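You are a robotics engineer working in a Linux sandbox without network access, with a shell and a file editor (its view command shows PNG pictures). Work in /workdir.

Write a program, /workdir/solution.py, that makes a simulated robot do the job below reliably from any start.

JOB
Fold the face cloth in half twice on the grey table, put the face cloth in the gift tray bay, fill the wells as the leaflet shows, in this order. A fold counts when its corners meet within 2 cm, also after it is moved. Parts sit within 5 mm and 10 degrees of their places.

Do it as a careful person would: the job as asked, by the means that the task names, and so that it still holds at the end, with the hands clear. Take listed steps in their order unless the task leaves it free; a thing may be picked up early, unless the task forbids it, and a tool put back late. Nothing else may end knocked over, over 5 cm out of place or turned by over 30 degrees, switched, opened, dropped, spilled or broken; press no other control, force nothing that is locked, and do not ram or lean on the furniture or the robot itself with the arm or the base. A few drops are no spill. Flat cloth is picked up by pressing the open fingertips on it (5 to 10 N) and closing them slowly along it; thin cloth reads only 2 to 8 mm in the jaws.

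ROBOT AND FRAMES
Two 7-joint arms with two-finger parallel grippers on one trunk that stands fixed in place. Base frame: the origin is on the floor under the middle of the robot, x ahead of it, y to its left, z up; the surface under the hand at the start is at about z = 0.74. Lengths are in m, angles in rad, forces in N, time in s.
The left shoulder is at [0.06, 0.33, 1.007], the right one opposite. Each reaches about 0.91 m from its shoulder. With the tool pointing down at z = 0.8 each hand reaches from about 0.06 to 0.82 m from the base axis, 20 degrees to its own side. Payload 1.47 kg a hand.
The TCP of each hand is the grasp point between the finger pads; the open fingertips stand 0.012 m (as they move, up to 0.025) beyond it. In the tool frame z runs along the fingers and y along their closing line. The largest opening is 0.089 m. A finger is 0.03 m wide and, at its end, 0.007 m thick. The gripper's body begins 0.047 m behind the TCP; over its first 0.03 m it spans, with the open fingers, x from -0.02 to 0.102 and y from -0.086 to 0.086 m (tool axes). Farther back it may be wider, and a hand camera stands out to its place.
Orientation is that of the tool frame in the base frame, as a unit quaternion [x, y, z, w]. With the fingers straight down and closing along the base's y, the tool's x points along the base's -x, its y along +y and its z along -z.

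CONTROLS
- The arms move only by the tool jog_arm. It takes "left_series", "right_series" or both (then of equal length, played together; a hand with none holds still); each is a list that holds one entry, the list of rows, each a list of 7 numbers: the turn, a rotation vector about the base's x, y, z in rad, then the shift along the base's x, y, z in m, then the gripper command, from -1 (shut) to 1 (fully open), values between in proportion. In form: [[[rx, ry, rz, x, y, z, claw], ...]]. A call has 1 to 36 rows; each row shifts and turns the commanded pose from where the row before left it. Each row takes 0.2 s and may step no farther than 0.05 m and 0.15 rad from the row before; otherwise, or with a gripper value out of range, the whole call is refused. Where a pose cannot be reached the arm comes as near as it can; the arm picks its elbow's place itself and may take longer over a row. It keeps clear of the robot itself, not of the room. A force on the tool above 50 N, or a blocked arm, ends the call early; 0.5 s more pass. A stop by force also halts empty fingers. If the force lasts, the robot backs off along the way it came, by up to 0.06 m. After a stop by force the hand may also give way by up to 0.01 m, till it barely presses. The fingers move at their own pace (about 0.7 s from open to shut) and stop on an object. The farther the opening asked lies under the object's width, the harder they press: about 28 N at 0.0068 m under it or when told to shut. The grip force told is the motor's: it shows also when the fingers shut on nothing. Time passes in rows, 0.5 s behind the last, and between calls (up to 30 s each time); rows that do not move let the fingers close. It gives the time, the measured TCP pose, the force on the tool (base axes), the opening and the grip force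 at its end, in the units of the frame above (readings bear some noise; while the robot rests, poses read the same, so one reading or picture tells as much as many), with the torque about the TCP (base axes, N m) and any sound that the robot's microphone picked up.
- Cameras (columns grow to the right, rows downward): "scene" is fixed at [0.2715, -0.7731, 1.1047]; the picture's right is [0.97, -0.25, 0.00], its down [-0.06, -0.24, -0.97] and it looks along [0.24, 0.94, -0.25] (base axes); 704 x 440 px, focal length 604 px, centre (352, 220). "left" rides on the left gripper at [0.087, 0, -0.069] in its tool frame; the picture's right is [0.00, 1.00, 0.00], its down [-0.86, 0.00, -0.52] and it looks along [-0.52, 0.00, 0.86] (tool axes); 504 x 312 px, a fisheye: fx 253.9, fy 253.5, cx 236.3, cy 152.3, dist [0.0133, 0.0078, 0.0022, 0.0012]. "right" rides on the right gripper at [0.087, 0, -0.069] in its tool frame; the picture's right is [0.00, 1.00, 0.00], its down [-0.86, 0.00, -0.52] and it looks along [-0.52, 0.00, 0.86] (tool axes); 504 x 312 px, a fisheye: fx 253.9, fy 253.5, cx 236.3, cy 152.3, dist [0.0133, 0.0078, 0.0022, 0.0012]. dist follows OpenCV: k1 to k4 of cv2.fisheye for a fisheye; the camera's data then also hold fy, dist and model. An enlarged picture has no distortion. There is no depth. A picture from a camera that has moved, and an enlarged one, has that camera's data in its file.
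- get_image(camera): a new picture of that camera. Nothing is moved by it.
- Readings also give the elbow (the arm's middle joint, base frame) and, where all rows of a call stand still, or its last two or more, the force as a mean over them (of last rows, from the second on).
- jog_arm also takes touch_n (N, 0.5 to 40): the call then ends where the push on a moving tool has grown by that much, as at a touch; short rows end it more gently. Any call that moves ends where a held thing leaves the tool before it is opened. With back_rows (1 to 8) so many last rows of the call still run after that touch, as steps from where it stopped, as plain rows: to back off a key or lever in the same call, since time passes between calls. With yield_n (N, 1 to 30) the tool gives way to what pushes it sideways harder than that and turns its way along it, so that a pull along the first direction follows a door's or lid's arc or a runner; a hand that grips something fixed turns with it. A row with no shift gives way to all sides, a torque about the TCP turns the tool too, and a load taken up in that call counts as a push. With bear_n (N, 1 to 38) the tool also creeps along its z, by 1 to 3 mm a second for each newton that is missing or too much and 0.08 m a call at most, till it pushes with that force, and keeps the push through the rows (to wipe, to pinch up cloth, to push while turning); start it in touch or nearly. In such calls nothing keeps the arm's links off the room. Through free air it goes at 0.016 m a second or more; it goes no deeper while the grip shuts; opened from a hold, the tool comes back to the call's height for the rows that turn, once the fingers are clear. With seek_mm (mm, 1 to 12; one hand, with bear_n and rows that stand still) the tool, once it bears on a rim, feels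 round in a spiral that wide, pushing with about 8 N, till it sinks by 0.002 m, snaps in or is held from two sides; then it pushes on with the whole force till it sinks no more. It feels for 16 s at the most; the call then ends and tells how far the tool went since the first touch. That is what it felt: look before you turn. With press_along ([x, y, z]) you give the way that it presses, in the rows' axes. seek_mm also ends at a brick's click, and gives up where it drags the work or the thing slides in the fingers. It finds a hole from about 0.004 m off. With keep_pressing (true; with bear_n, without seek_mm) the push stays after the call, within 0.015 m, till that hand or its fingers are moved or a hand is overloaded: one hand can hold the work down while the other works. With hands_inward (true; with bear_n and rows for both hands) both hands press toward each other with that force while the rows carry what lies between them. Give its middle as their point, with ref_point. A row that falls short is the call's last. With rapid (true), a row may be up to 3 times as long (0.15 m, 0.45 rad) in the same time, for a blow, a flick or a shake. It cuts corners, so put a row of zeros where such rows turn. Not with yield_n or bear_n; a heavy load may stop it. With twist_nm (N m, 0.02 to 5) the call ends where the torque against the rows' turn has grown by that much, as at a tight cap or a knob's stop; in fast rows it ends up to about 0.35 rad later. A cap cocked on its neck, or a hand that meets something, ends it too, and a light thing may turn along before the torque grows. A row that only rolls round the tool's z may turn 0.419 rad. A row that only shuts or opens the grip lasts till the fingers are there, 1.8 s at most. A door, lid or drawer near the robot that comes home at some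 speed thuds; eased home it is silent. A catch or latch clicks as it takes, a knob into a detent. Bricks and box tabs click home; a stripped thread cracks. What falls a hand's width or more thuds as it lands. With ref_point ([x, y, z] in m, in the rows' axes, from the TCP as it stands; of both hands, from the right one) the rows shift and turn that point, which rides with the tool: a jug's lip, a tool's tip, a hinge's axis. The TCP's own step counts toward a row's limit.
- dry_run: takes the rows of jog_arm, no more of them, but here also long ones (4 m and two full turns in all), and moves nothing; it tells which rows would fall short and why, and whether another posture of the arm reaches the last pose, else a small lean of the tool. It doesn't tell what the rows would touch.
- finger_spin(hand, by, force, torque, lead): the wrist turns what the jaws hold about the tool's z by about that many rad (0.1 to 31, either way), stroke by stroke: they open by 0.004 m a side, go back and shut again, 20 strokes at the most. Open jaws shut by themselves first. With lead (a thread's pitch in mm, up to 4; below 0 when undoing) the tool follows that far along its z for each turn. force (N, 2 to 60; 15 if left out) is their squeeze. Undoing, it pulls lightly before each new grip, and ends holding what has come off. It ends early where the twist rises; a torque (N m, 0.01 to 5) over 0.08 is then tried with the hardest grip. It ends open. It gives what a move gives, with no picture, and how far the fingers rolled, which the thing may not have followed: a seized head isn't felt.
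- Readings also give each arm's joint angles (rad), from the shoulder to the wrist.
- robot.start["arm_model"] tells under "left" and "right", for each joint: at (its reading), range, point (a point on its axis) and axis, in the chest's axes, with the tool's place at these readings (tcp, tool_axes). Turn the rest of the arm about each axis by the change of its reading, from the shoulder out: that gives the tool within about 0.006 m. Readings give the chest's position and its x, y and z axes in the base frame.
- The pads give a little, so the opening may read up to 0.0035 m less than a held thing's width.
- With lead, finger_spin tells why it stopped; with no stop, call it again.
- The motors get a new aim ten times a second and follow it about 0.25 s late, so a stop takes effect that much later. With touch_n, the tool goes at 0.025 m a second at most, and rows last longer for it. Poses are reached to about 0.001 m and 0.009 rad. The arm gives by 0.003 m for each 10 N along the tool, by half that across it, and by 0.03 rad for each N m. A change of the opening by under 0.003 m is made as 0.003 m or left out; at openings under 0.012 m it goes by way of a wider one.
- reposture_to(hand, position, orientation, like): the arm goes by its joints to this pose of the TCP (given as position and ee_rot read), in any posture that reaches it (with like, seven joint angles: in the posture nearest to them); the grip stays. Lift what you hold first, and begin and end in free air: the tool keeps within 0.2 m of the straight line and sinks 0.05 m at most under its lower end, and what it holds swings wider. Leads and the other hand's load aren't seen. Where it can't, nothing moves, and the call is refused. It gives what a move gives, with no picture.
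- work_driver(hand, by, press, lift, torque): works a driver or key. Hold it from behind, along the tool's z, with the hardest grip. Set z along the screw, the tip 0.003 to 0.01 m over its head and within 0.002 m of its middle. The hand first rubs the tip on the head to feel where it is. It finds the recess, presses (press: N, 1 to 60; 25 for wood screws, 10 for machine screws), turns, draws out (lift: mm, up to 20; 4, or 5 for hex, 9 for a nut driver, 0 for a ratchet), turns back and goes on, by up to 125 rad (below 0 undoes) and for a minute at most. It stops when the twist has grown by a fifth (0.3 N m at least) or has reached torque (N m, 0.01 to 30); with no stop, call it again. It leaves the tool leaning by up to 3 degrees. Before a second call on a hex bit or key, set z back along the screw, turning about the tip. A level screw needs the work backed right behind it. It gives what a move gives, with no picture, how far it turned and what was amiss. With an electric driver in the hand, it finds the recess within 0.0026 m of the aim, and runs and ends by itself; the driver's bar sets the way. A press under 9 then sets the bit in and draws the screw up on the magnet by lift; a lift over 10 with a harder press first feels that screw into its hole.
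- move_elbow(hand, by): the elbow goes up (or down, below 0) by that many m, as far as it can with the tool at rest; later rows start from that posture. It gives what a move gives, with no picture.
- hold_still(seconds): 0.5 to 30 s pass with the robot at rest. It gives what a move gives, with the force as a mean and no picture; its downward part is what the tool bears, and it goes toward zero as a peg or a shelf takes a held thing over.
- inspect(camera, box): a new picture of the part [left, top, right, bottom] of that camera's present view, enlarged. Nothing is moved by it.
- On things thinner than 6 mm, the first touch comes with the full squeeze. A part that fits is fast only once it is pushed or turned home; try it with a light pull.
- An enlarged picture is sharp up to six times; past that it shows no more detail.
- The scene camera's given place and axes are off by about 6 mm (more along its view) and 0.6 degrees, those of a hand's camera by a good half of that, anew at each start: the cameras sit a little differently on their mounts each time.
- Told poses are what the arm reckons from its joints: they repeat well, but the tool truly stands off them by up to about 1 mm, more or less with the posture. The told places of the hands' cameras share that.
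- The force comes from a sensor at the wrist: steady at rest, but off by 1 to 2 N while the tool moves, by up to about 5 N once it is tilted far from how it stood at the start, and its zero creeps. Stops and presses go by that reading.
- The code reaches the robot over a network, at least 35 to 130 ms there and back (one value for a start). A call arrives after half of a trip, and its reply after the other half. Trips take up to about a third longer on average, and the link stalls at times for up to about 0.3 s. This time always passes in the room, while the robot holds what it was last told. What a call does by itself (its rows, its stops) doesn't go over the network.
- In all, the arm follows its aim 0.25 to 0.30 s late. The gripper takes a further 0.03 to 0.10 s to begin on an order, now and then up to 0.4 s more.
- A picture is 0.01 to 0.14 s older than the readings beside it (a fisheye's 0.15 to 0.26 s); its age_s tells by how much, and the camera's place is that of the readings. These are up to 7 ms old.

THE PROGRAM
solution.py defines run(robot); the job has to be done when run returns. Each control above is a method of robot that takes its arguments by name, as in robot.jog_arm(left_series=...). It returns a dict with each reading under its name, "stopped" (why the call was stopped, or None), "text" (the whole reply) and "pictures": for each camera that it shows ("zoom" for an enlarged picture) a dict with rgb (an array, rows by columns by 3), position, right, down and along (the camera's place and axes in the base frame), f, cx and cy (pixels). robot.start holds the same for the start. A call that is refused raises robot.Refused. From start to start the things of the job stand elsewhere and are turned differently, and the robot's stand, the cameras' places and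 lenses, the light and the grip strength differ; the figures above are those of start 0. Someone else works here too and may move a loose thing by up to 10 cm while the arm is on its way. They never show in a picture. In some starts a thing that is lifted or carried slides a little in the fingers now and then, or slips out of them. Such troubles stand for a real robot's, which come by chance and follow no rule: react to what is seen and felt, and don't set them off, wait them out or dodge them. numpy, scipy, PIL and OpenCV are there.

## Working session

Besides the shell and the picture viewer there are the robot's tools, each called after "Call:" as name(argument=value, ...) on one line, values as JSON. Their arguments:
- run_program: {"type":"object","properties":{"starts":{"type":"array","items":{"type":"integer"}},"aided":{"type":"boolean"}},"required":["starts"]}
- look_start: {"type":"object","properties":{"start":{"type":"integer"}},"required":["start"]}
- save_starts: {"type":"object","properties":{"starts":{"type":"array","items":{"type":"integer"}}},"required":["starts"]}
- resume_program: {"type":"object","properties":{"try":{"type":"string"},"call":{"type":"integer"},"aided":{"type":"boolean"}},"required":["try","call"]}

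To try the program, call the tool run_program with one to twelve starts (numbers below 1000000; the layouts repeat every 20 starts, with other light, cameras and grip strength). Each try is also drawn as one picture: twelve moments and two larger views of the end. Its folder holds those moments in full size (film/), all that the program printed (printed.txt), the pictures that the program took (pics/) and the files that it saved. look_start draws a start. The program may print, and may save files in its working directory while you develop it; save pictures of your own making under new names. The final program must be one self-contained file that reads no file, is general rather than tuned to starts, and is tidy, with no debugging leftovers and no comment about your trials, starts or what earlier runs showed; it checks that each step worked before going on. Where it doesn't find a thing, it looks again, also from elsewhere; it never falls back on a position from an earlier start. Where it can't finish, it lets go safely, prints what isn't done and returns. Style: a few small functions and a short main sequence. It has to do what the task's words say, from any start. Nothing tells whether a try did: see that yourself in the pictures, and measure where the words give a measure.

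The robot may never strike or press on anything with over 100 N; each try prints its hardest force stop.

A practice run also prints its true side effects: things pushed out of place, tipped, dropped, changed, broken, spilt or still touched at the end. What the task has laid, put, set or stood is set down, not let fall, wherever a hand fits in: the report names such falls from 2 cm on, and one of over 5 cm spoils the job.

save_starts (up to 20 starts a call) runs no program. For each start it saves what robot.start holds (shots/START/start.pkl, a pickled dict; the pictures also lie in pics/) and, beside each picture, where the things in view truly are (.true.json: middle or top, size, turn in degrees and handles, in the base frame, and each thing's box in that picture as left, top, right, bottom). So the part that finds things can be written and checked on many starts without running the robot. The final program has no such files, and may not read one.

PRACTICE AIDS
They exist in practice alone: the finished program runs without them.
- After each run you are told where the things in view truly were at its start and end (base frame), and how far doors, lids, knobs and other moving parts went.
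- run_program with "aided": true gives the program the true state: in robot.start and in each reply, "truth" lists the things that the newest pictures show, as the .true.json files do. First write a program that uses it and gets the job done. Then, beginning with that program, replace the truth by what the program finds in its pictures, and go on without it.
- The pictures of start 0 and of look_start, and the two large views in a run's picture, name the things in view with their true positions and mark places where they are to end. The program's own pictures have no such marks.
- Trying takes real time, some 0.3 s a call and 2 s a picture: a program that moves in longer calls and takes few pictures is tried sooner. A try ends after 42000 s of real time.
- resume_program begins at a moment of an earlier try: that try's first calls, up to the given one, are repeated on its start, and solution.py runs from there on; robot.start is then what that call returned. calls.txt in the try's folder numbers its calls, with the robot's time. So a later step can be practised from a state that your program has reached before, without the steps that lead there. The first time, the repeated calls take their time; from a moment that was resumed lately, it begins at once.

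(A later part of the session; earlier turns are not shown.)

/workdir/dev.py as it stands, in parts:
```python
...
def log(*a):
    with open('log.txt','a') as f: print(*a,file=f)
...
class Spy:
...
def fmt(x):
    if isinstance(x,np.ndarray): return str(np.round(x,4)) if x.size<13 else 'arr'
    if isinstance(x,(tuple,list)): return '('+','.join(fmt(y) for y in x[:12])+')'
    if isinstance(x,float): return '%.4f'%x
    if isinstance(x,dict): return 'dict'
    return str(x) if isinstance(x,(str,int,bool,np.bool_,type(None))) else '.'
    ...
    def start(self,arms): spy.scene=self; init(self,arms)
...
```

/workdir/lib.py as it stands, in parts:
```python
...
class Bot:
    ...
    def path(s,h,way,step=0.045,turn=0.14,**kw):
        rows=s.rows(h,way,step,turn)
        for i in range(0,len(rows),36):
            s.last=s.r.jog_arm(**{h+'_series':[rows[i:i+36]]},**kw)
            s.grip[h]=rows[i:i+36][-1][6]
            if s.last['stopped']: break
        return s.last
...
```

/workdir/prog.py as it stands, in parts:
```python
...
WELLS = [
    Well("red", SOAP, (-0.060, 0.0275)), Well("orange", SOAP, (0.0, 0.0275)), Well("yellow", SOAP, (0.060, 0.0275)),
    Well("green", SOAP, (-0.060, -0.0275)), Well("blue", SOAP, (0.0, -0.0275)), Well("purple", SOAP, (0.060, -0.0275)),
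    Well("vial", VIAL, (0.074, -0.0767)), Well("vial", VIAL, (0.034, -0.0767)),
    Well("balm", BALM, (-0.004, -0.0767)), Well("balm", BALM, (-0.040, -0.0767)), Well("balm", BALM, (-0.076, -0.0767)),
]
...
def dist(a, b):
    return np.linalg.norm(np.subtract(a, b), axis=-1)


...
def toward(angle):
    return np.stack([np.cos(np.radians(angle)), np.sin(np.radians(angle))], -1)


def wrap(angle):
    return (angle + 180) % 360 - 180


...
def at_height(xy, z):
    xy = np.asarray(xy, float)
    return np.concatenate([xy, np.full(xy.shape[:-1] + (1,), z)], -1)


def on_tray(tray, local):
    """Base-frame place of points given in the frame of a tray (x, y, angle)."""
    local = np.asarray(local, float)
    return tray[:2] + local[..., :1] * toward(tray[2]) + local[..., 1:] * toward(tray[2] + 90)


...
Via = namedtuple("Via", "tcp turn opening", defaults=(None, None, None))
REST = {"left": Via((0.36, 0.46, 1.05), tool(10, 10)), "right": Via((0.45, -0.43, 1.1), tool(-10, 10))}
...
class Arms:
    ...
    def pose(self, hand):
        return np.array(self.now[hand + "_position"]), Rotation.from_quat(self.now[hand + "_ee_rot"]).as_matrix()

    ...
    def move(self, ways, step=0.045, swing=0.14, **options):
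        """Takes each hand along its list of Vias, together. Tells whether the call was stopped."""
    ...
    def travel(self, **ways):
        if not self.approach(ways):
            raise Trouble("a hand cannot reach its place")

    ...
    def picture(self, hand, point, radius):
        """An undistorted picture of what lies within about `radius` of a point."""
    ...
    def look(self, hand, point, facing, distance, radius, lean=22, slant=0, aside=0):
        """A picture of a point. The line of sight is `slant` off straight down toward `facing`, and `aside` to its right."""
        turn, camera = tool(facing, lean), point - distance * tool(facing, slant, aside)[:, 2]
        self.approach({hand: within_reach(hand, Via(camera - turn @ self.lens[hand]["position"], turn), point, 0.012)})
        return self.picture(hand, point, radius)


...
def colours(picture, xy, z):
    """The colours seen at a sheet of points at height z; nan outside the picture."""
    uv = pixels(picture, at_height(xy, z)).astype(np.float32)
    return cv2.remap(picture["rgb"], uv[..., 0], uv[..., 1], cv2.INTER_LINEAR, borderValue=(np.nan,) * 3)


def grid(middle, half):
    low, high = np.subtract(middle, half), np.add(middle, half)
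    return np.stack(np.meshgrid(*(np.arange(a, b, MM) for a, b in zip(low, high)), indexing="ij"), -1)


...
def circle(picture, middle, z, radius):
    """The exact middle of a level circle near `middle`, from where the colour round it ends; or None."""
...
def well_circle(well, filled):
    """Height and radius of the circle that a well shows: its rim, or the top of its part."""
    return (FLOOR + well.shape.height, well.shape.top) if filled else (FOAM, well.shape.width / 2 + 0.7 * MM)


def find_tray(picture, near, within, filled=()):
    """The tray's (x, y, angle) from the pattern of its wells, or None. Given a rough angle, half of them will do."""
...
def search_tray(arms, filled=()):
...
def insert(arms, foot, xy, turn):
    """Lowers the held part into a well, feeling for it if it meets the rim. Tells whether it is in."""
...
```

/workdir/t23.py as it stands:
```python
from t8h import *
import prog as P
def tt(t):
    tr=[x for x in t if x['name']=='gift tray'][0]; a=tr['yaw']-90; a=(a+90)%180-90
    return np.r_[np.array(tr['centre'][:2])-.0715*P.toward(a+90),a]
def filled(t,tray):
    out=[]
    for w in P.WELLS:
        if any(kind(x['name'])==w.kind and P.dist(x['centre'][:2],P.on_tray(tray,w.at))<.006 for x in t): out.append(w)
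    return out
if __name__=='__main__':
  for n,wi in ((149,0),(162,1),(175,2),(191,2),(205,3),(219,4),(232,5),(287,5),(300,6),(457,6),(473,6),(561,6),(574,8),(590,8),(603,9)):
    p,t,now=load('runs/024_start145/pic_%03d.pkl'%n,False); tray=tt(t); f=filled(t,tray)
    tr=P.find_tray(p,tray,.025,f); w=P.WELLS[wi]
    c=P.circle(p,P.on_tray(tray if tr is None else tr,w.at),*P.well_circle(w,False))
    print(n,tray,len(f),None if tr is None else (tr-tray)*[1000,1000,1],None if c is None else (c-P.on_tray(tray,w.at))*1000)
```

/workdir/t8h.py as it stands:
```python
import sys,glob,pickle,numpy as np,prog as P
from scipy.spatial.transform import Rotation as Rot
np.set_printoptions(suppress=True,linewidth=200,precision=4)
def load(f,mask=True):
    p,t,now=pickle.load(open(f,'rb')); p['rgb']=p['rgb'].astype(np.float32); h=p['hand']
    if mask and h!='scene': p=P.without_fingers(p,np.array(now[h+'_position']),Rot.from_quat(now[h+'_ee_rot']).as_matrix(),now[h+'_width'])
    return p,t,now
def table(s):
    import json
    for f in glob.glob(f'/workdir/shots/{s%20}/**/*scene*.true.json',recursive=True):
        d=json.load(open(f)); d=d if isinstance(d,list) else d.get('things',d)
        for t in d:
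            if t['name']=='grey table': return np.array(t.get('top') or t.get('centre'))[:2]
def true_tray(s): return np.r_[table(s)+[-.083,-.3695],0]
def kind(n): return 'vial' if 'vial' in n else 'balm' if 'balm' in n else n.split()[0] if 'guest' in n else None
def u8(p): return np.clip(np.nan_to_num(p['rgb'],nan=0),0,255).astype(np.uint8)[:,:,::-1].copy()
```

```bash
cd /workdir; python - <<'E'
from t8h import *
for s in (155,141,106,6,144,152):
    o=[]
    for f in sorted(glob.glob('runs/024_start%d/pic_*.pkl'%s)):
        p,t,now=pickle.load(open(f,'rb')); j=now['right_joint angles']
        if int(f[-7:-4])<260 and p['hand']=='right': o.append('%s:%.1f/%.1f'%(f[-7:-4],j[0],j[1]))
    print(s,' '.join(o[4:]))
E
grep -h -E "!!|REPOS" runs/024_start{155,106,6,144}/log.txt | cut -c1-175 | sed 's/right hand out of reach, approached as far as the arm can//'; python -c "
import pickle,glob
s=pickle.load(open('shots/0/start.pkl','rb'));print([ (j['range']) for j in s['arm_model']['right']['joints']] if 'joints' in s['arm_model']['right'] else s['arm_model']['right'])"
```

```text
155 011:0.0/0.5 013:0.8/0.2 015:0.9/0.9 023:1.0/0.1 029:1.0/-0.7 041:1.3/-0.1 053:2.5/0.5 065:1.7/-0.4 077:1.8/0.1 089:2.0/0.2 101:1.2/-0.8 113:1.7/0.6 125:1.5/-0.7 137:2.5/-0.2 149:2.5/-0.4 151:3.1/-1.0 164:2.4/-1.2 166:2.6/-1.1 177:2.5/-1.3 179:3.0/-1.1 192:2.2/-1.4 194:1.9/-1.6 205:2.3/-1.2 207:1.8/-1.3 218:2.4/-1.2 220:1.9/-1.2 231:2.3/-1.1 233:2.6/-0.8 244:2.2/-1.1 246:1.6/-1.2 257:2.1/-0.9 259:2.3/-0.9
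141 011:0.2/0.8 013:1.0/0.6 015:1.0/1.2 023:1.6/0.8 029:2.6/0.6 041:2.3/0.3 053:2.2/0.1 065:2.8/0.4 077:2.8/0.6 089:2.5/0.5 101:1.8/0.6 113:1.1/-0.0 125:1.8/0.8 137:2.7/0.7 149:2.7/-0.5 154:1.6/1.1 169:1.4/0.4 171:0.6/0.8 173:1.2/0.2 175:0.9/0.8 177:2.2/0.3 179:2.7/-0.4 181:2.1/0.0 183:2.8/-0.6 185:2.1/0.0 187:1.4/0.5 189:0.8/0.6 191:2.0/0.4 193:1.4/0.8 200:1.0/0.8 202:2.0/0.3 204:1.4/0.8 206:1.2/0.6 208:2.3/0.9 210:1.7/0.8 212:1.7/0.7 214:1.5/1.0 216:1.8/0.4 231:1.5/0.8 233:0.7/0.9 235:1.6/0.5 237:1.1/1.0 239:2.1/0.9 241:1.4/0.3 243:1.6/0.2 245:1.2/0.8 247:2.2/0.3 249:1.6/0.8 251:1.0/0.8 253:1.9/0.2 255:1.4/0.7
106 011:-0.2/0.9 013:0.5/0.5 015:0.8/0.9 023:0.7/0.4 029:0.6/-0.4 041:0.6/-0.1 053:1.0/0.6 065:0.5/0.1 077:0.8/-0.2 089:0.8/-0.3 101:0.8/-0.1 113:1.3/0.1 125:1.4/0.6 137:1.3/0.1 149:0.9/0.5 151:1.3/0.6 162:0.9/0.7 164:1.5/0.5 175:0.8/0.8 177:1.5/0.4 188:0.9/0.4 190:0.8/0.2 201:0.8/0.6 203:1.3/-0.1 214:0.8/0.8 216:1.6/0.3 227:0.7/0.8 229:1.1/-0.1 240:0.9/0.7 242:2.7/0.4 253:2.7/-0.7 255:1.6/-0.4
6 011:-0.1/0.9 013:0.7/0.6 015:0.9/0.9 023:1.0/0.4 029:1.0/-0.4 041:1.0/-0.1 053:1.0/0.0 065:1.0/0.5 077:1.3/-0.2 089:1.1/-0.3 101:1.3/0.1 113:1.3/0.1 125:1.3/0.6 137:1.0/-0.2 149:1.1/0.5 151:1.4/0.6 162:0.9/0.7 164:1.6/0.6 171:1.1/0.4 173:0.5/0.8 175:0.6/0.2 177:0.9/0.8 179:1.6/0.4 181:0.9/0.4 183:0.8/0.0 185:1.4/0.6 187:1.0/0.7 189:1.5/0.7 200:0.9/0.9 202:1.8/0.6 213:1.1/0.5 215:1.1/0.2 227:1.0/0.6 229:2.0/0.7 244:1.2/0.4 246:0.5/0.8 248:0.7/0.2 250:0.9/0.8 252:1.6/0.4 254:0.9/0.4 256:0.8/0.0 258:1.1/0.7
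144 011:2.1/-0.6 013:2.3/-0.0 015:2.9/-0.7 023:1.5/-0.3 029:0.8/-1.8 041:1.9/-0.6 053:1.4/-0.8 065:1.3/-0.9 077:1.4/-1.3 089:1.4/-1.3 101:2.0/-0.6 113:1.5/-0.8 115:1.7/-0.9 117:1.1/-0.9 119:2.2/-0.7 121:1.9/-0.5 123:2.4/-1.3 125:1.6/-1.5 127:1.7/-1.2 129:1.1/-1.5 131:2.2/-0.9 141:2.3/-1.1 143:1.4/-1.7 145:2.1/-1.1 147:1.9/-0.8 149:2.1/-0.6 161:1.4/-1.0 173:1.4/-1.1 185:1.8/-0.6 187:2.4/-0.2 198:2.1/-0.3 200:1.8/-0.2 211:2.5/-0.4 216:1.8/0.1 227:0.8/-0.2 229:1.0/-0.5 244:1.3/-0.6 246:1.7/-0.6 248:0.9/-0.6 250:2.2/-0.4 252:1.7/-0.5 254:2.3/-1.2 256:1.5/-1.4 258:1.6/-0.9
152 011:0.7/0.6 013:1.6/0.6 015:1.2/1.2 023:2.1/1.2 029:2.5/1.0 041:2.8/1.1 053:2.7/0.9 065:2.9/1.3 077:2.8/1.3 089:2.4/0.9 101:2.6/1.1 113:2.4/0.9 125:2.7/1.1 137:2.8/1.1 149:1.9/0.7 151:2.5/0.9 162:1.6/0.7 164:2.4/0.2 176:1.4/0.8 178:2.2/0.9 189:1.9/0.7 191:2.4/0.5 202:1.6/0.6 204:2.6/1.1 215:1.3/0.8 217:2.4/0.9 228:1.2/0.8 230:2.4/0.9 241:1.3/0.6 243:2.7/1.0 254:1.5/0.5 256:2.5/0.8
   !! 150 : row 4 (row 4: joint 1 at its end (1 is at the shoulder); short by 0.015 m and 0.0 rad)
   !! 153 : row 2 (row 2: joint 1 at its end (1 is at the shoulder); short by 0.03 m and 0.0 rad)
   !! 155 : row 1 (row 1: joint 1 at its end (1 is at the shoulder); short by 0.004 m and 0.017 rad)
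   !! 156 : row 4 (row 4: joint 1 at its end (1 is at the shoulder); short by 0.023 m and 0.0 rad)
   !! 184 : row 3 (row 3: joint 1 at its end (1 is at the shoulder); short by 0.018 m and 0.0 rad)
   !! 280 : row 5 (row 5: joint 1 at its end (1 is at the shoulder); short by 0.022 m and 0.0 rad)
REPOSTURE 280 right
   !! 337 : row 5 (row 5: joint 1 at its end (1 is at the shoulder); short by 0.022 m and 0.0 rad)
REPOSTURE 337 right
   !! 212 : row 6 (row 6: joint 1 at its end (1 is at the shoulder); short by 0.022 m and 0.0 rad)
REPOSTURE 212 right
{'at': [0.47665, -0.04102, 0.07278, 1.99927, 0.00262, 1.18141, -2.59286], 'range': [[-3.05433, 3.05433], [-2.02458, 2.05949], [-3.05433, 3.05433], [-0.05236, 3.15905], [-3.05433, 3.05433], [-1.65806, 3.10669], [-3.05433, 3.05433]], 'point': [[0.06, -0.33, 0.0], [0.06, -0.33, 0.0], [0.0493, -0.3355, 0.2928], [0.0941, -0.3081, 0.2949], [0.3896, -0.1274, 0.2372], [0.3896, -0.1274, 0.2372], [0.4546, -0.0877, 0.1404]], 'axis': [[0.0, 0.0, 1.0], [-0.4588, 0.8885, 0.0], [-0.0364, -0.0188, 0.9992], [-0.5222, 0.8528, -0.003], [0.7902, 0.4825, -0.3779], [-0.5214, 0.8533, -0.0006], [0.0019, 0.0004, -1.0]], 'slides': [False, False, False, False, False, False, False], 'tcp': [0.4549, -0.0876, -0.0094], 'tool_axes': [[-1.0, 0.0002, -0.0019], [0.0002, 1.0, 0.0004], [0.0019, 0.0004, -1.0]]}
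```

```bash
cd /workdir; cat runs/02[34]_start*/log.txt | grep -E "(sight_stray|fit_stray) 0\.[3-9]" | python -c "
import sys,re,collections,numpy as np
D=collections.defaultdict(list)
for l in sys.stdin:
    m=re.search(r'stray (0\.\d+) (\w+) at',l); e=re.search(r'err \[(.*?)\]',l)
    if not m: continue
    ok=e is not None and np.abs(np.array(e.group(1).split(),float)[:2]).max()<20
    k=m.group(2); k=k if k in('vial','balm','yellow') else 'soap'
    D[k,ok].append(float(m.group(1)))
for k in sorted(D): print(k,len(D[k]),np.percentile(D[k],[0,5,25,50,75,95,100]).round(2))
"; sed -n 12,60p runs/024_start155/log.txt | cut -c1-150
```

```text
('balm', np.False_) 6 [0.3  0.31 0.34 0.38 0.4  0.53 0.58]
('balm', np.True_) 406 [0.33 0.41 0.6  0.62 0.67 0.73 0.86]
('soap', False) 6 [0.31 0.35 0.5  0.6  0.68 0.7  0.7 ]
('soap', np.True_) 68 [0.34 0.46 0.62 0.68 0.72 0.77 0.79]
('vial', np.False_) 13 [0.3  0.3  0.3  0.3  0.31 0.34 0.34]
('vial', np.True_) 60 [0.32 0.33 0.34 0.44 0.56 0.61 0.63]
('yellow', np.False_) 4 [0.35 0.35 0.35 0.38 0.43 0.49 0.5 ]
('yellow', np.True_) 13 [0.37 0.44 0.55 0.61 0.7  0.73 0.77]
   !! 150 right hand out of reach, approached as far as the arm can: row 4 (row 4: joint 1 at its end (1 is at the shoulder); short by 0.015 m and 0.0
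   !! 153 right hand out of reach, approached as far as the arm can: row 2 (row 2: joint 1 at its end (1 is at the shoulder); short by 0.03 m and 0.0 
   !! 155 right hand out of reach, approached as far as the arm can: row 1 (row 1: joint 1 at its end (1 is at the shoulder); short by 0.004 m and 0.0
   !! 156 right hand out of reach, approached as far as the arm can: row 4 (row 4: joint 1 at its end (1 is at the shoulder); short by 0.023 m and 0.0
147-162 t=259 fill red True
162-175 t=276 fill orange True
   !! 184 right hand out of reach, approached as far as the arm can: row 3 (row 3: joint 1 at its end (1 is at the shoulder); short by 0.018 m and 0.0
175-190 t=297 fill yellow True
190-203 t=314 fill green True
203-216 t=330 fill blue True
216-229 t=348 fill purple True
229-242 t=366 fill vial True
242-255 t=384 fill vial True
255-268 t=402 fill balm True
268-281 t=421 fill balm True
281-285 t=425 fill balm False
299-305 t=447 sight_stray 0.76 balm at [491  31  11] tilt 89 head 117 | true tilt 90 yaw 27 err [0 0 2]
305-307 t=450 settled balm at [491  31   9] tilt 90 head -62 | true tilt 90 yaw 27 err [0 0 0]
311-312 t=459 grip [ 0.02   -0.      0.0172] w17.7 [-63.  -0.]
   part balm [  0   0 -32] tilt 90
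307-316 t=470 move_aside [ 0.4431 -0.1789] TURN
316-322 t=474 sight_stray 0.72 balm at [ 441 -179   11] tilt 90 head -89 | true tilt 90 yaw -179 err [0 0 2]
322-324 t=477 settled balm at [ 441 -179    9] tilt 90 head 90 | true tilt 90 yaw -179 err [0 0 0]
327-328 t=484 grip [ 0.0089 -0.      0.0208] w17.9 [ 91. -30.]
   part balm [  0  -1 -32] tilt 0
324-332 t=491 tip_over facing 90
332-338 t=495 sight_stray 1.00 balm at [ 441 -178   32] tilt 0 head 0 | true tilt 0 yaw -144 err [0 2 0]
338-340 t=497 settled balm at [ 441 -178   32] tilt 0 head 0 | true tilt 0 yaw -144 err [0 2 0]
285-340 t=497 tidy_up filled 10 missing []
340-353 t=513 fill balm True
END t=521 red 1/0/0 ora 0/0/0 yel 0/0/0 gre 0/0/0 blu 1/0/0 pur 1/0/0 via 0/0/0 via 0/0/0 bal 2/0/0 bal 1/0/0 bal 1/0/0
```

```bash
cd /workdir; cat > t29.py <<'E'
from t8h import *
from t23 import tt
import prog as P,cv2
def hsv(p,xy,z):
    c=P.colours(p,xy[None],z)[0]; c=c[np.isfinite(c[:,0])]
    if not len(c): return np.zeros((0,3))
    h=cv2.cvtColor(c[None].astype(np.float32),cv2.COLOR_RGB2HSV)[0]; h[:,0]=P.wrap(h[:,0]); return h
for d in sorted(glob.glob('runs/024_start*')+glob.glob('runs/023_start*')):
    V=[];C=[]; s=int(d.split('start')[-1]); tray=true_tray(s)
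    fs=sorted(glob.glob(d+'/pic_*.pkl'))
    for f in fs[9:60:2]:
        p,t,now=load(f,False)
        for x in t:
            if kind(x['name'])=='vial' and x['tilt']<3 and x['centre'][2]<.777:
                V.append(hsv(p,np.array(x['centre'][:2])+.0105*P.toward(np.arange(0,360,15.)),P.TABLE+.044))
        if f in fs[:14]: 
            C.append(hsv(p,P.on_tray(tray,P.grid((0,.149),.095)[::6,::6].reshape(-1,2)),P.FLOOR))
    for f in fs[1:9]:
        p,t,now=load(f,False); C.append(hsv(p,P.on_tray(tray,P.grid((0,.149),.098)[::4,::4].reshape(-1,2)),P.FLOOR))
    V=np.vstack(V);C=np.vstack(C); V=V[(abs(V[:,0]-15)<25)&(V[:,1]>.25)]; C=C[(abs(C[:,0]-25)<25)&(C[:,1]>.25)]
    q=lambda a,ps:' '.join('%.2f'%v if a.max()<=1 else '%3d'%v for v in np.percentile(a,ps))
    print(d[5:],'vial h',q(V[:,0],[10,50,75,90]),'s',q(V[:,1],[10,25,50]),'| card h',q(C[:,0],[1,10,50]),'s',q(C[:,1],[50,90,99]))
E
python t29.py
```

```text
023_start101 vial h  16  18  19  20 s 0.47 0.62 0.73 | card h  27  28  29 s 0.38 0.40 0.50
023_start103 vial h  15  17  18  19 s 0.42 0.54 0.65 | card h  28  29  30 s 0.39 0.42 0.54
023_start104 vial h  13  17  18  20 s 0.32 0.43 0.54 | card h  27  29  29 s 0.38 0.41 0.55
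023_start105 vial h  13  17  18  21 s 0.32 0.45 0.65 | card h  27  29  29 s 0.38 0.41 0.50
023_start106 vial h  15  18  20  22 s 0.42 0.52 0.63 | card h  28  29  30 s 0.39 0.42 0.52
023_start108 vial h  17  19  21  23 s 0.31 0.41 0.59 | card h  27  28  29 s 0.38 0.40 0.49
023_start109 vial h  16  19  19  20 s 0.39 0.59 0.70 | card h  26  28  29 s 0.38 0.40 0.51
023_start110 vial h  17  19  21  26 s 0.35 0.45 0.64 | card h  27  28  29 s 0.38 0.41 0.52
023_start111 vial h  15  17  18  19 s 0.41 0.50 0.66 | card h  26  28  29 s 0.38 0.42 0.55
023_start114 vial h  13  17  19  19 s 0.32 0.39 0.53 | card h  27  27  28 s 0.39 0.41 0.52
023_start116 vial h  18  19  20  21 s 0.43 0.50 0.68 | card h  27  27  28 s 0.38 0.40 0.49
023_start117 vial h  16  18  20  25 s 0.40 0.56 0.71 | card h  27  28  29 s 0.38 0.40 0.51
024_start106 vial h  15  17  18  19 s 0.42 0.51 0.63 | card h  28  29  30 s 0.39 0.42 0.52
024_start141 vial h  13  17  18  18 s 0.34 0.47 0.60 | card h  27  29  29 s 0.38 0.41 0.51
024_start144 vial h  14  17  18  19 s 0.33 0.43 0.52 | card h  27  29  29 s 0.39 0.43 0.57
024_start145 vial h  15  18  19  21 s 0.35 0.44 0.60 | card h  27  28  29 s 0.37 0.40 0.53
024_start147 vial h  11  18  19  20 s 0.36 0.46 0.60 | card h  27  27  28 s 0.39 0.41 0.54
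024_start150 vial h  13  19  20  21 s 0.33 0.46 0.58 | card h  27  28  29 s 0.38 0.41 0.51
024_start152 vial h  14  16  17  19 s 0.42 0.47 0.54 | card h  27  28  29 s 0.39 0.41 0.49
024_start155 vial h   8  17  18  19 s 0.36 0.48 0.59 | card h  27  29  29 s 0.38 0.40 0.51
024_start156 vial h  13  17  18  18 s 0.45 0.54 0.67 | card h  26  28  29 s 0.39 0.41 0.56
024_start158 vial h  15  17  19  20 s 0.44 0.49 0.66 | card h  27  28  29 s 0.39 0.40 0.53
024_start6 vial h  13  18  19  20 s 0.35 0.45 0.58 | card h  28  29  30 s 0.39 0.42 0.54
024_start9 vial h  15  18  19  23 s 0.40 0.53 0.69 | card h  27  28  29 s 0.38 0.40 0.50
```

```bash
cd /workdir; cp -r src src_024
cat > solution.py <<'E'
import sys; sys.path.insert(0,'/workdir')
import prog as P, dev
from dev import *
def series(spy,arms,tag,xy=None):
    out=[];t=[]
    for k in range(6):
        if xy is not None:
            p=arms.picture('right',P.at_height(xy,P.FOAM),.13); c=P.circle(p,xy,*P.well_circle(P.WELLS[1],False))
            out.append(np.r_[(c if c is not None else [np.nan]*2),p['position']])
        else: out.append(arms.pose('right')[0])
        t.append(spy.t)
        if k==0 and xy is not None: continue
        arms.now=spy.hold_still(seconds=.5)
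    out=np.array(out); log(tag,' | '.join(' '.join('%.1f'%v for v in (o-out[-1])*1000) for o in out[:-1]))
def run(robot):
    spy=Spy(robot); arms=P.Arms(spy)
    arms.travel(left=P.REST['left']); tray=P.search_tray(arms); xy=P.on_tray(tray,P.WELLS[1].at)
    for facing in (90,0,-90,0):
        p=arms.look('right',P.at_height(xy,P.FOAM),facing,.2,.13); t=P.find_tray(p,tray,.025); at=P.on_tray(t,P.WELLS[1].at)
        log('first',fmt(P.circle(p,at,*P.well_circle(P.WELLS[1],False))-P.circle(arms.picture('right',P.at_height(xy,P.FOAM),.13),at,*P.well_circle(P.WELLS[1],False))))
        series(spy,arms,'look%d'%facing,at)
    for d in ([-.15,.05,.03],[.15,-.05,-.03],[-.12,-.1,0],[0,0,.05],[0,0,-.05]):
        a=arms.pose('right')[0]; arms.move({'right':[P.Via(a+d),P.Via()]},step=.03); series(spy,arms,'move'); log('   final err',fmt((arms.pose('right')[0]-a-d)*1000))
E
```

```text
(no output)
```

Call:
run_program(starts=[141,145], aided=true)

```text
start 141: the program ran to its end; ended at 83 s after 94 calls; force stops 0; side effects: none; picture: runs/025_start141/film.png
truly, at the start (base frame, m): face cloth middle [0.66, 0.234, 0.76], its own corners [[0.676, 0.307, 0.743], [0.604, 0.244, 0.743], [0.636, 0.093, 0.743], [0.762, 0.294, 0.744]], 36% lying open; grey table top [0.809, 0.211, 0.74], turned -90.0 degrees; gift tray bay top [0.726, -0.009, 0.744], turned -90.0 degrees; yellow guest soap middle [0.579, 0.034, 0.752], turned 156.0 degrees; orange guest soap middle [0.525, -0.276, 0.752], turned 79.0 degrees; red guest soap middle [0.568, 0.101, 0.752], turned -31.0 degrees; purple guest soap middle [0.497, 0.105, 0.752], turned -23.0 degrees; blue guest soap middle [0.516, -0.14, 0.752], turned 87.0 degrees; green guest soap middle [0.54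, -0.044, 0.752], turned -143.0 degrees; bath oil vial middle [0.569, -0.222, 0.774], turned 165.0 degrees; bath oil vial middle [0.47, -0.245, 0.774], turned 148.0 degrees; lip balm stick middle [0.568, -0.128, 0.772], turned 81.0 degrees; lip balm stick middle [0.463, -0.183, 0.772], turned -126.0 degrees; lip balm stick middle [0.463, -0.071, 0.772], turned 82.0 degrees
truly, at the end (base frame, m): face cloth middle [0.66, 0.234, 0.76], its own corners [[0.676, 0.307, 0.743], [0.604, 0.244, 0.743], [0.636, 0.093, 0.743], [0.762, 0.294, 0.744]], 36% lying open; grey table top [0.809, 0.211, 0.74], turned -90.0 degrees; gift tray bay top [0.726, -0.009, 0.744], turned -90.0 degrees; yellow guest soap middle [0.579, 0.034, 0.752], turned 156.0 degrees; orange guest soap middle [0.525, -0.276, 0.752], turned 79.0 degrees; red guest soap middle [0.568, 0.101, 0.752], turned -31.0 degrees; purple guest soap middle [0.497, 0.105, 0.752], turned -23.0 degrees; blue guest soap middle [0.516, -0.14, 0.752], turned 87.0 degrees; green guest soap middle [0.54, -0.044, 0.752], turned -143.0 degrees; bath oil vial middle [0.569, -0.222, 0.774], turned 165.0 degrees; bath oil vial middle [0.47, -0.245, 0.774], turned 148.0 degrees; lip balm stick middle [0.568, -0.128, 0.772], turned 81.0 degrees; lip balm stick middle [0.463, -0.183, 0.772], turned -126.0 degrees; lip balm stick middle [0.463, -0.071, 0.772], turned 82.0 degrees; yellow soap strip middle [0.699, -0.336, 0.747], turned -1.0 degrees; gift tray middle [0.726, -0.087, 0.752], turned -90.0 degrees

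start 145: the program ran to its end; ended at 78 s after 94 calls; force stops 0; side effects: none; picture: runs/025_start145/film.png
truly, at the start (base frame, m): face cloth middle [0.66, 0.334, 0.76], its own corners [[0.676, 0.407, 0.743], [0.604, 0.344, 0.743], [0.636, 0.192, 0.743], [0.762, 0.394, 0.744]], 36% lying open; grey table top [0.809, 0.311, 0.74], turned -90.0 degrees; gift tray bay top [0.726, 0.09, 0.744], turned -90.0 degrees; yellow guest soap middle [0.449, 0.199, 0.752], turned -61.0 degrees; orange guest soap middle [0.483, 0.058, 0.752], turned 109.0 degrees; red guest soap middle [0.527, 0.186, 0.752], turned 51.0 degrees; purple guest soap middle [0.5, -0.134, 0.752], turned 105.0 degrees; blue guest soap middle [0.58, 0.029, 0.752], turned -26.0 degrees; green guest soap middle [0.569, -0.048, 0.752], turned -19.0 degrees; bath oil vial middle [0.53, 0.118, 0.774], turned -94.0 degrees; bath oil vial middle [0.505, -0.079, 0.774], turned -17.0 degrees; lip balm stick middle [0.487, 0.116, 0.772], turned -113.0 degrees; lip balm stick middle [0.557, -0.124, 0.772], turned 95.0 degrees; lip balm stick middle [0.505, -0.008, 0.772], turned 20.0 degrees
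truly, at the end (base frame, m): face cloth middle [0.66, 0.334, 0.76], its own corners [[0.676, 0.407, 0.743], [0.604, 0.344, 0.743], [0.636, 0.192, 0.743], [0.762, 0.394, 0.744]], 36% lying open; grey table top [0.809, 0.311, 0.74], turned -90.0 degrees; gift tray bay top [0.726, 0.09, 0.744], turned -90.0 degrees; yellow guest soap middle [0.449, 0.199, 0.752], turned -61.0 degrees; orange guest soap middle [0.483, 0.058, 0.752], turned 109.0 degrees; red guest soap middle [0.527, 0.186, 0.752], turned 51.0 degrees; purple guest soap middle [0.5, -0.134, 0.752], turned 105.0 degrees; blue guest soap middle [0.58, 0.029, 0.752], turned -26.0 degrees; green guest soap middle [0.569, -0.048, 0.752], turned -19.0 degrees; bath oil vial middle [0.53, 0.118, 0.774], turned -94.0 degrees; bath oil vial middle [0.505, -0.079, 0.774], turned -17.0 degrees; lip balm stick middle [0.487, 0.116, 0.772], turned -113.0 degrees; lip balm stick middle [0.557, -0.124, 0.772], turned 95.0 degrees; lip balm stick middle [0.505, -0.008, 0.772], turned 20.0 degrees; yellow soap strip middle [0.699, -0.236, 0.747], turned -1.0 degrees; gift tray middle [0.726, 0.013, 0.752], turned -90.0 degrees
```

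```bash
cd /workdir; cat runs/025_start141/log.txt runs/025_start145/log.txt
```

```text
first [-0.0003  0.    ]
look90 0.1 0.0 0.1 0.0 0.3 | 0.1 0.0 0.1 0.0 0.2 | -0.0 0.1 0.0 0.1 0.0 | -0.0 0.1 0.0 0.1 0.0 | -0.0 -0.0 0.0 0.0 0.0
first [ 0.0002 -0.0005]
look0 0.0 -0.0 -0.1 -0.1 -0.1 | -0.0 0.1 -0.1 -0.1 -0.1 | -0.0 -0.1 0.0 -0.1 0.0 | -0.0 0.0 0.0 0.0 0.0 | 0.0 0.0 0.0 0.0 0.0
first [-0.0002  0.0006]
look-90 0.1 -0.1 0.0 0.1 -0.1 | 0.0 -0.1 0.0 0.0 -0.1 | 0.0 0.0 0.0 0.0 0.0 | 0.0 0.0 0.0 0.0 0.0 | 0.0 0.0 0.0 0.0 0.0
first [0.0001 0.0004]
look0 0.0 0.1 -0.1 0.1 0.0 | 0.0 0.1 -0.1 0.1 0.0 | 0.0 0.0 0.0 0.0 0.0 | -0.0 0.0 0.0 0.0 0.0 | 0.0 0.0 0.0 0.0 0.0
move -0.4 0.0 -0.1 | 0.0 0.0 0.0 | -0.1 0.1 0.0 | 0.0 0.0 0.0 | 0.0 0.0 0.0
   final err [-0.2 -0.8 -0.4]
move 0.0 -0.2 -0.2 | 0.0 0.0 0.0 | 0.0 0.0 0.0 | 0.0 0.0 0.0 | 0.0 0.0 0.0
   final err [ 0.1  0.5 -0.2]
move 0.0 -0.1 0.0 | 0.0 0.0 0.0 | 0.0 0.0 0.0 | 0.0 0.0 0.0 | 0.0 0.0 0.0
   final err [-0.2  0.2  0.5]
move -0.1 -0.1 0.0 | 0.0 0.0 0.1 | 0.0 0.0 0.0 | 0.0 0.0 0.0 | 0.0 0.0 0.0
   final err [ 0.2 -0.7  0.1]
move 0.0 0.0 -0.2 | 0.0 0.0 0.0 | 0.0 0.0 0.0 | 0.0 0.0 0.0 | 0.0 0.0 0.0
   final err [ 0.2  0.2 -0.2]
first [0.0014 0.0003]
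look90 -0.3 0.1 0.0 0.0 -0.1 | -0.2 0.1 0.0 0.0 -0.1 | 0.0 -0.0 0.0 0.0 0.1 | -0.0 0.0 0.0 0.0 0.0 | 0.0 0.0 0.0 0.0 0.0
first [0.0004 0.0006]
look0 -0.0 0.1 0.1 -0.2 0.1 | -0.1 0.2 0.1 -0.1 0.1 | 0.0 -0.1 0.0 0.0 0.0 | 0.0 -0.1 0.0 0.0 -0.1 | -0.0 -0.0 0.0 0.0 0.0
first [-0.0004  0.0009]
look-90 -0.0 -0.1 -0.1 0.1 -0.1 | -0.0 -0.2 -0.1 0.0 -0.1 | 0.0 -0.0 0.0 0.0 0.0 | -0.0 -0.0 0.0 0.0 0.0 | -0.0 -0.0 0.0 0.0 0.0
first [ 0.0009 -0.002 ]
look0 -0.2 0.2 -0.1 0.0 0.0 | -0.1 -0.1 -0.1 0.0 0.0 | -0.1 -0.1 0.0 -0.1 0.0 | -0.0 -0.0 0.0 0.0 0.0 | -0.0 -0.0 0.0 0.0 0.0
move -0.3 0.2 0.2 | 0.0 0.0 0.0 | 0.0 0.0 0.0 | 0.0 0.0 0.0 | 0.0 0.0 0.0
   final err [ 0.5  0.1 -0.4]
move 0.4 -0.5 -0.2 | -0.1 0.0 0.0 | 0.0 0.0 0.0 | 0.0 0.0 0.0 | 0.0 0.0 0.0
   final err [-0.6  0.4  0.1]
move -0.3 -0.1 -0.1 | 0.0 0.0 0.0 | 0.0 0.0 0.0 | 0.0 0.0 0.0 | 0.0 0.0 0.0
   final err [-0.2 -0.4 -0.8]
move 0.0 0.0 0.3 | 0.0 0.0 0.0 | 0.0 0.0 0.1 | 0.0 0.0 0.0 | 0.0 0.0 0.0
   final err [ 0.5 -0.1  0.7]
move 0.0 0.0 -0.3 | 0.0 0.1 0.1 | 0.0 0.0 0.0 | 0.0 0.0 0.0 | 0.0 0.0 0.0
   final err [-0.3  0.1  0. ]
```

```bash
cd /workdir; python - <<'E'
from t8h import *
import cv2
ims=[]
for f,k in (('runs/024_start141/pic_567.pkl','vial'),('runs/024_start155/pic_307.pkl','balm')):
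    p,t,now=load(f,False)
    x=min([x for x in t if kind(x['name'])==k],key=lambda x:P.dist(x['centre'][:2],p['point'][:2])); print(x)
    g=np.stack(np.meshgrid(np.arange(-.045,.045,.000125),np.arange(-.045,.045,.000125),indexing='ij'),-1)+x['centre'][:2]
    im=np.clip(np.nan_to_num(P.colours(p,g,x['centre'][2]))*1.3,0,255).astype(np.uint8)[:,:,::-1].copy()
    for i in range(0,720,40): im[i,:12]=(0,0,255); im[:12,i]=(0,0,255)
    ims.append(im)
cv2.imwrite('v/a.png',np.hstack(ims))
E
```

```text
{'name': 'bath oil vial', 'centre': [0.568, -0.217, 0.753], 'size': [0.025, 0.025, 0.068], 'yaw': -97.0, 'tilt': 90, 'foot_top_z': [0.737, 0.768]}
{'name': 'lip balm stick', 'centre': [0.491, 0.031, 0.749], 'size': [0.018, 0.018, 0.064], 'yaw': 27.0, 'tilt': 90, 'foot_top_z': [0.736, 0.762]}
```

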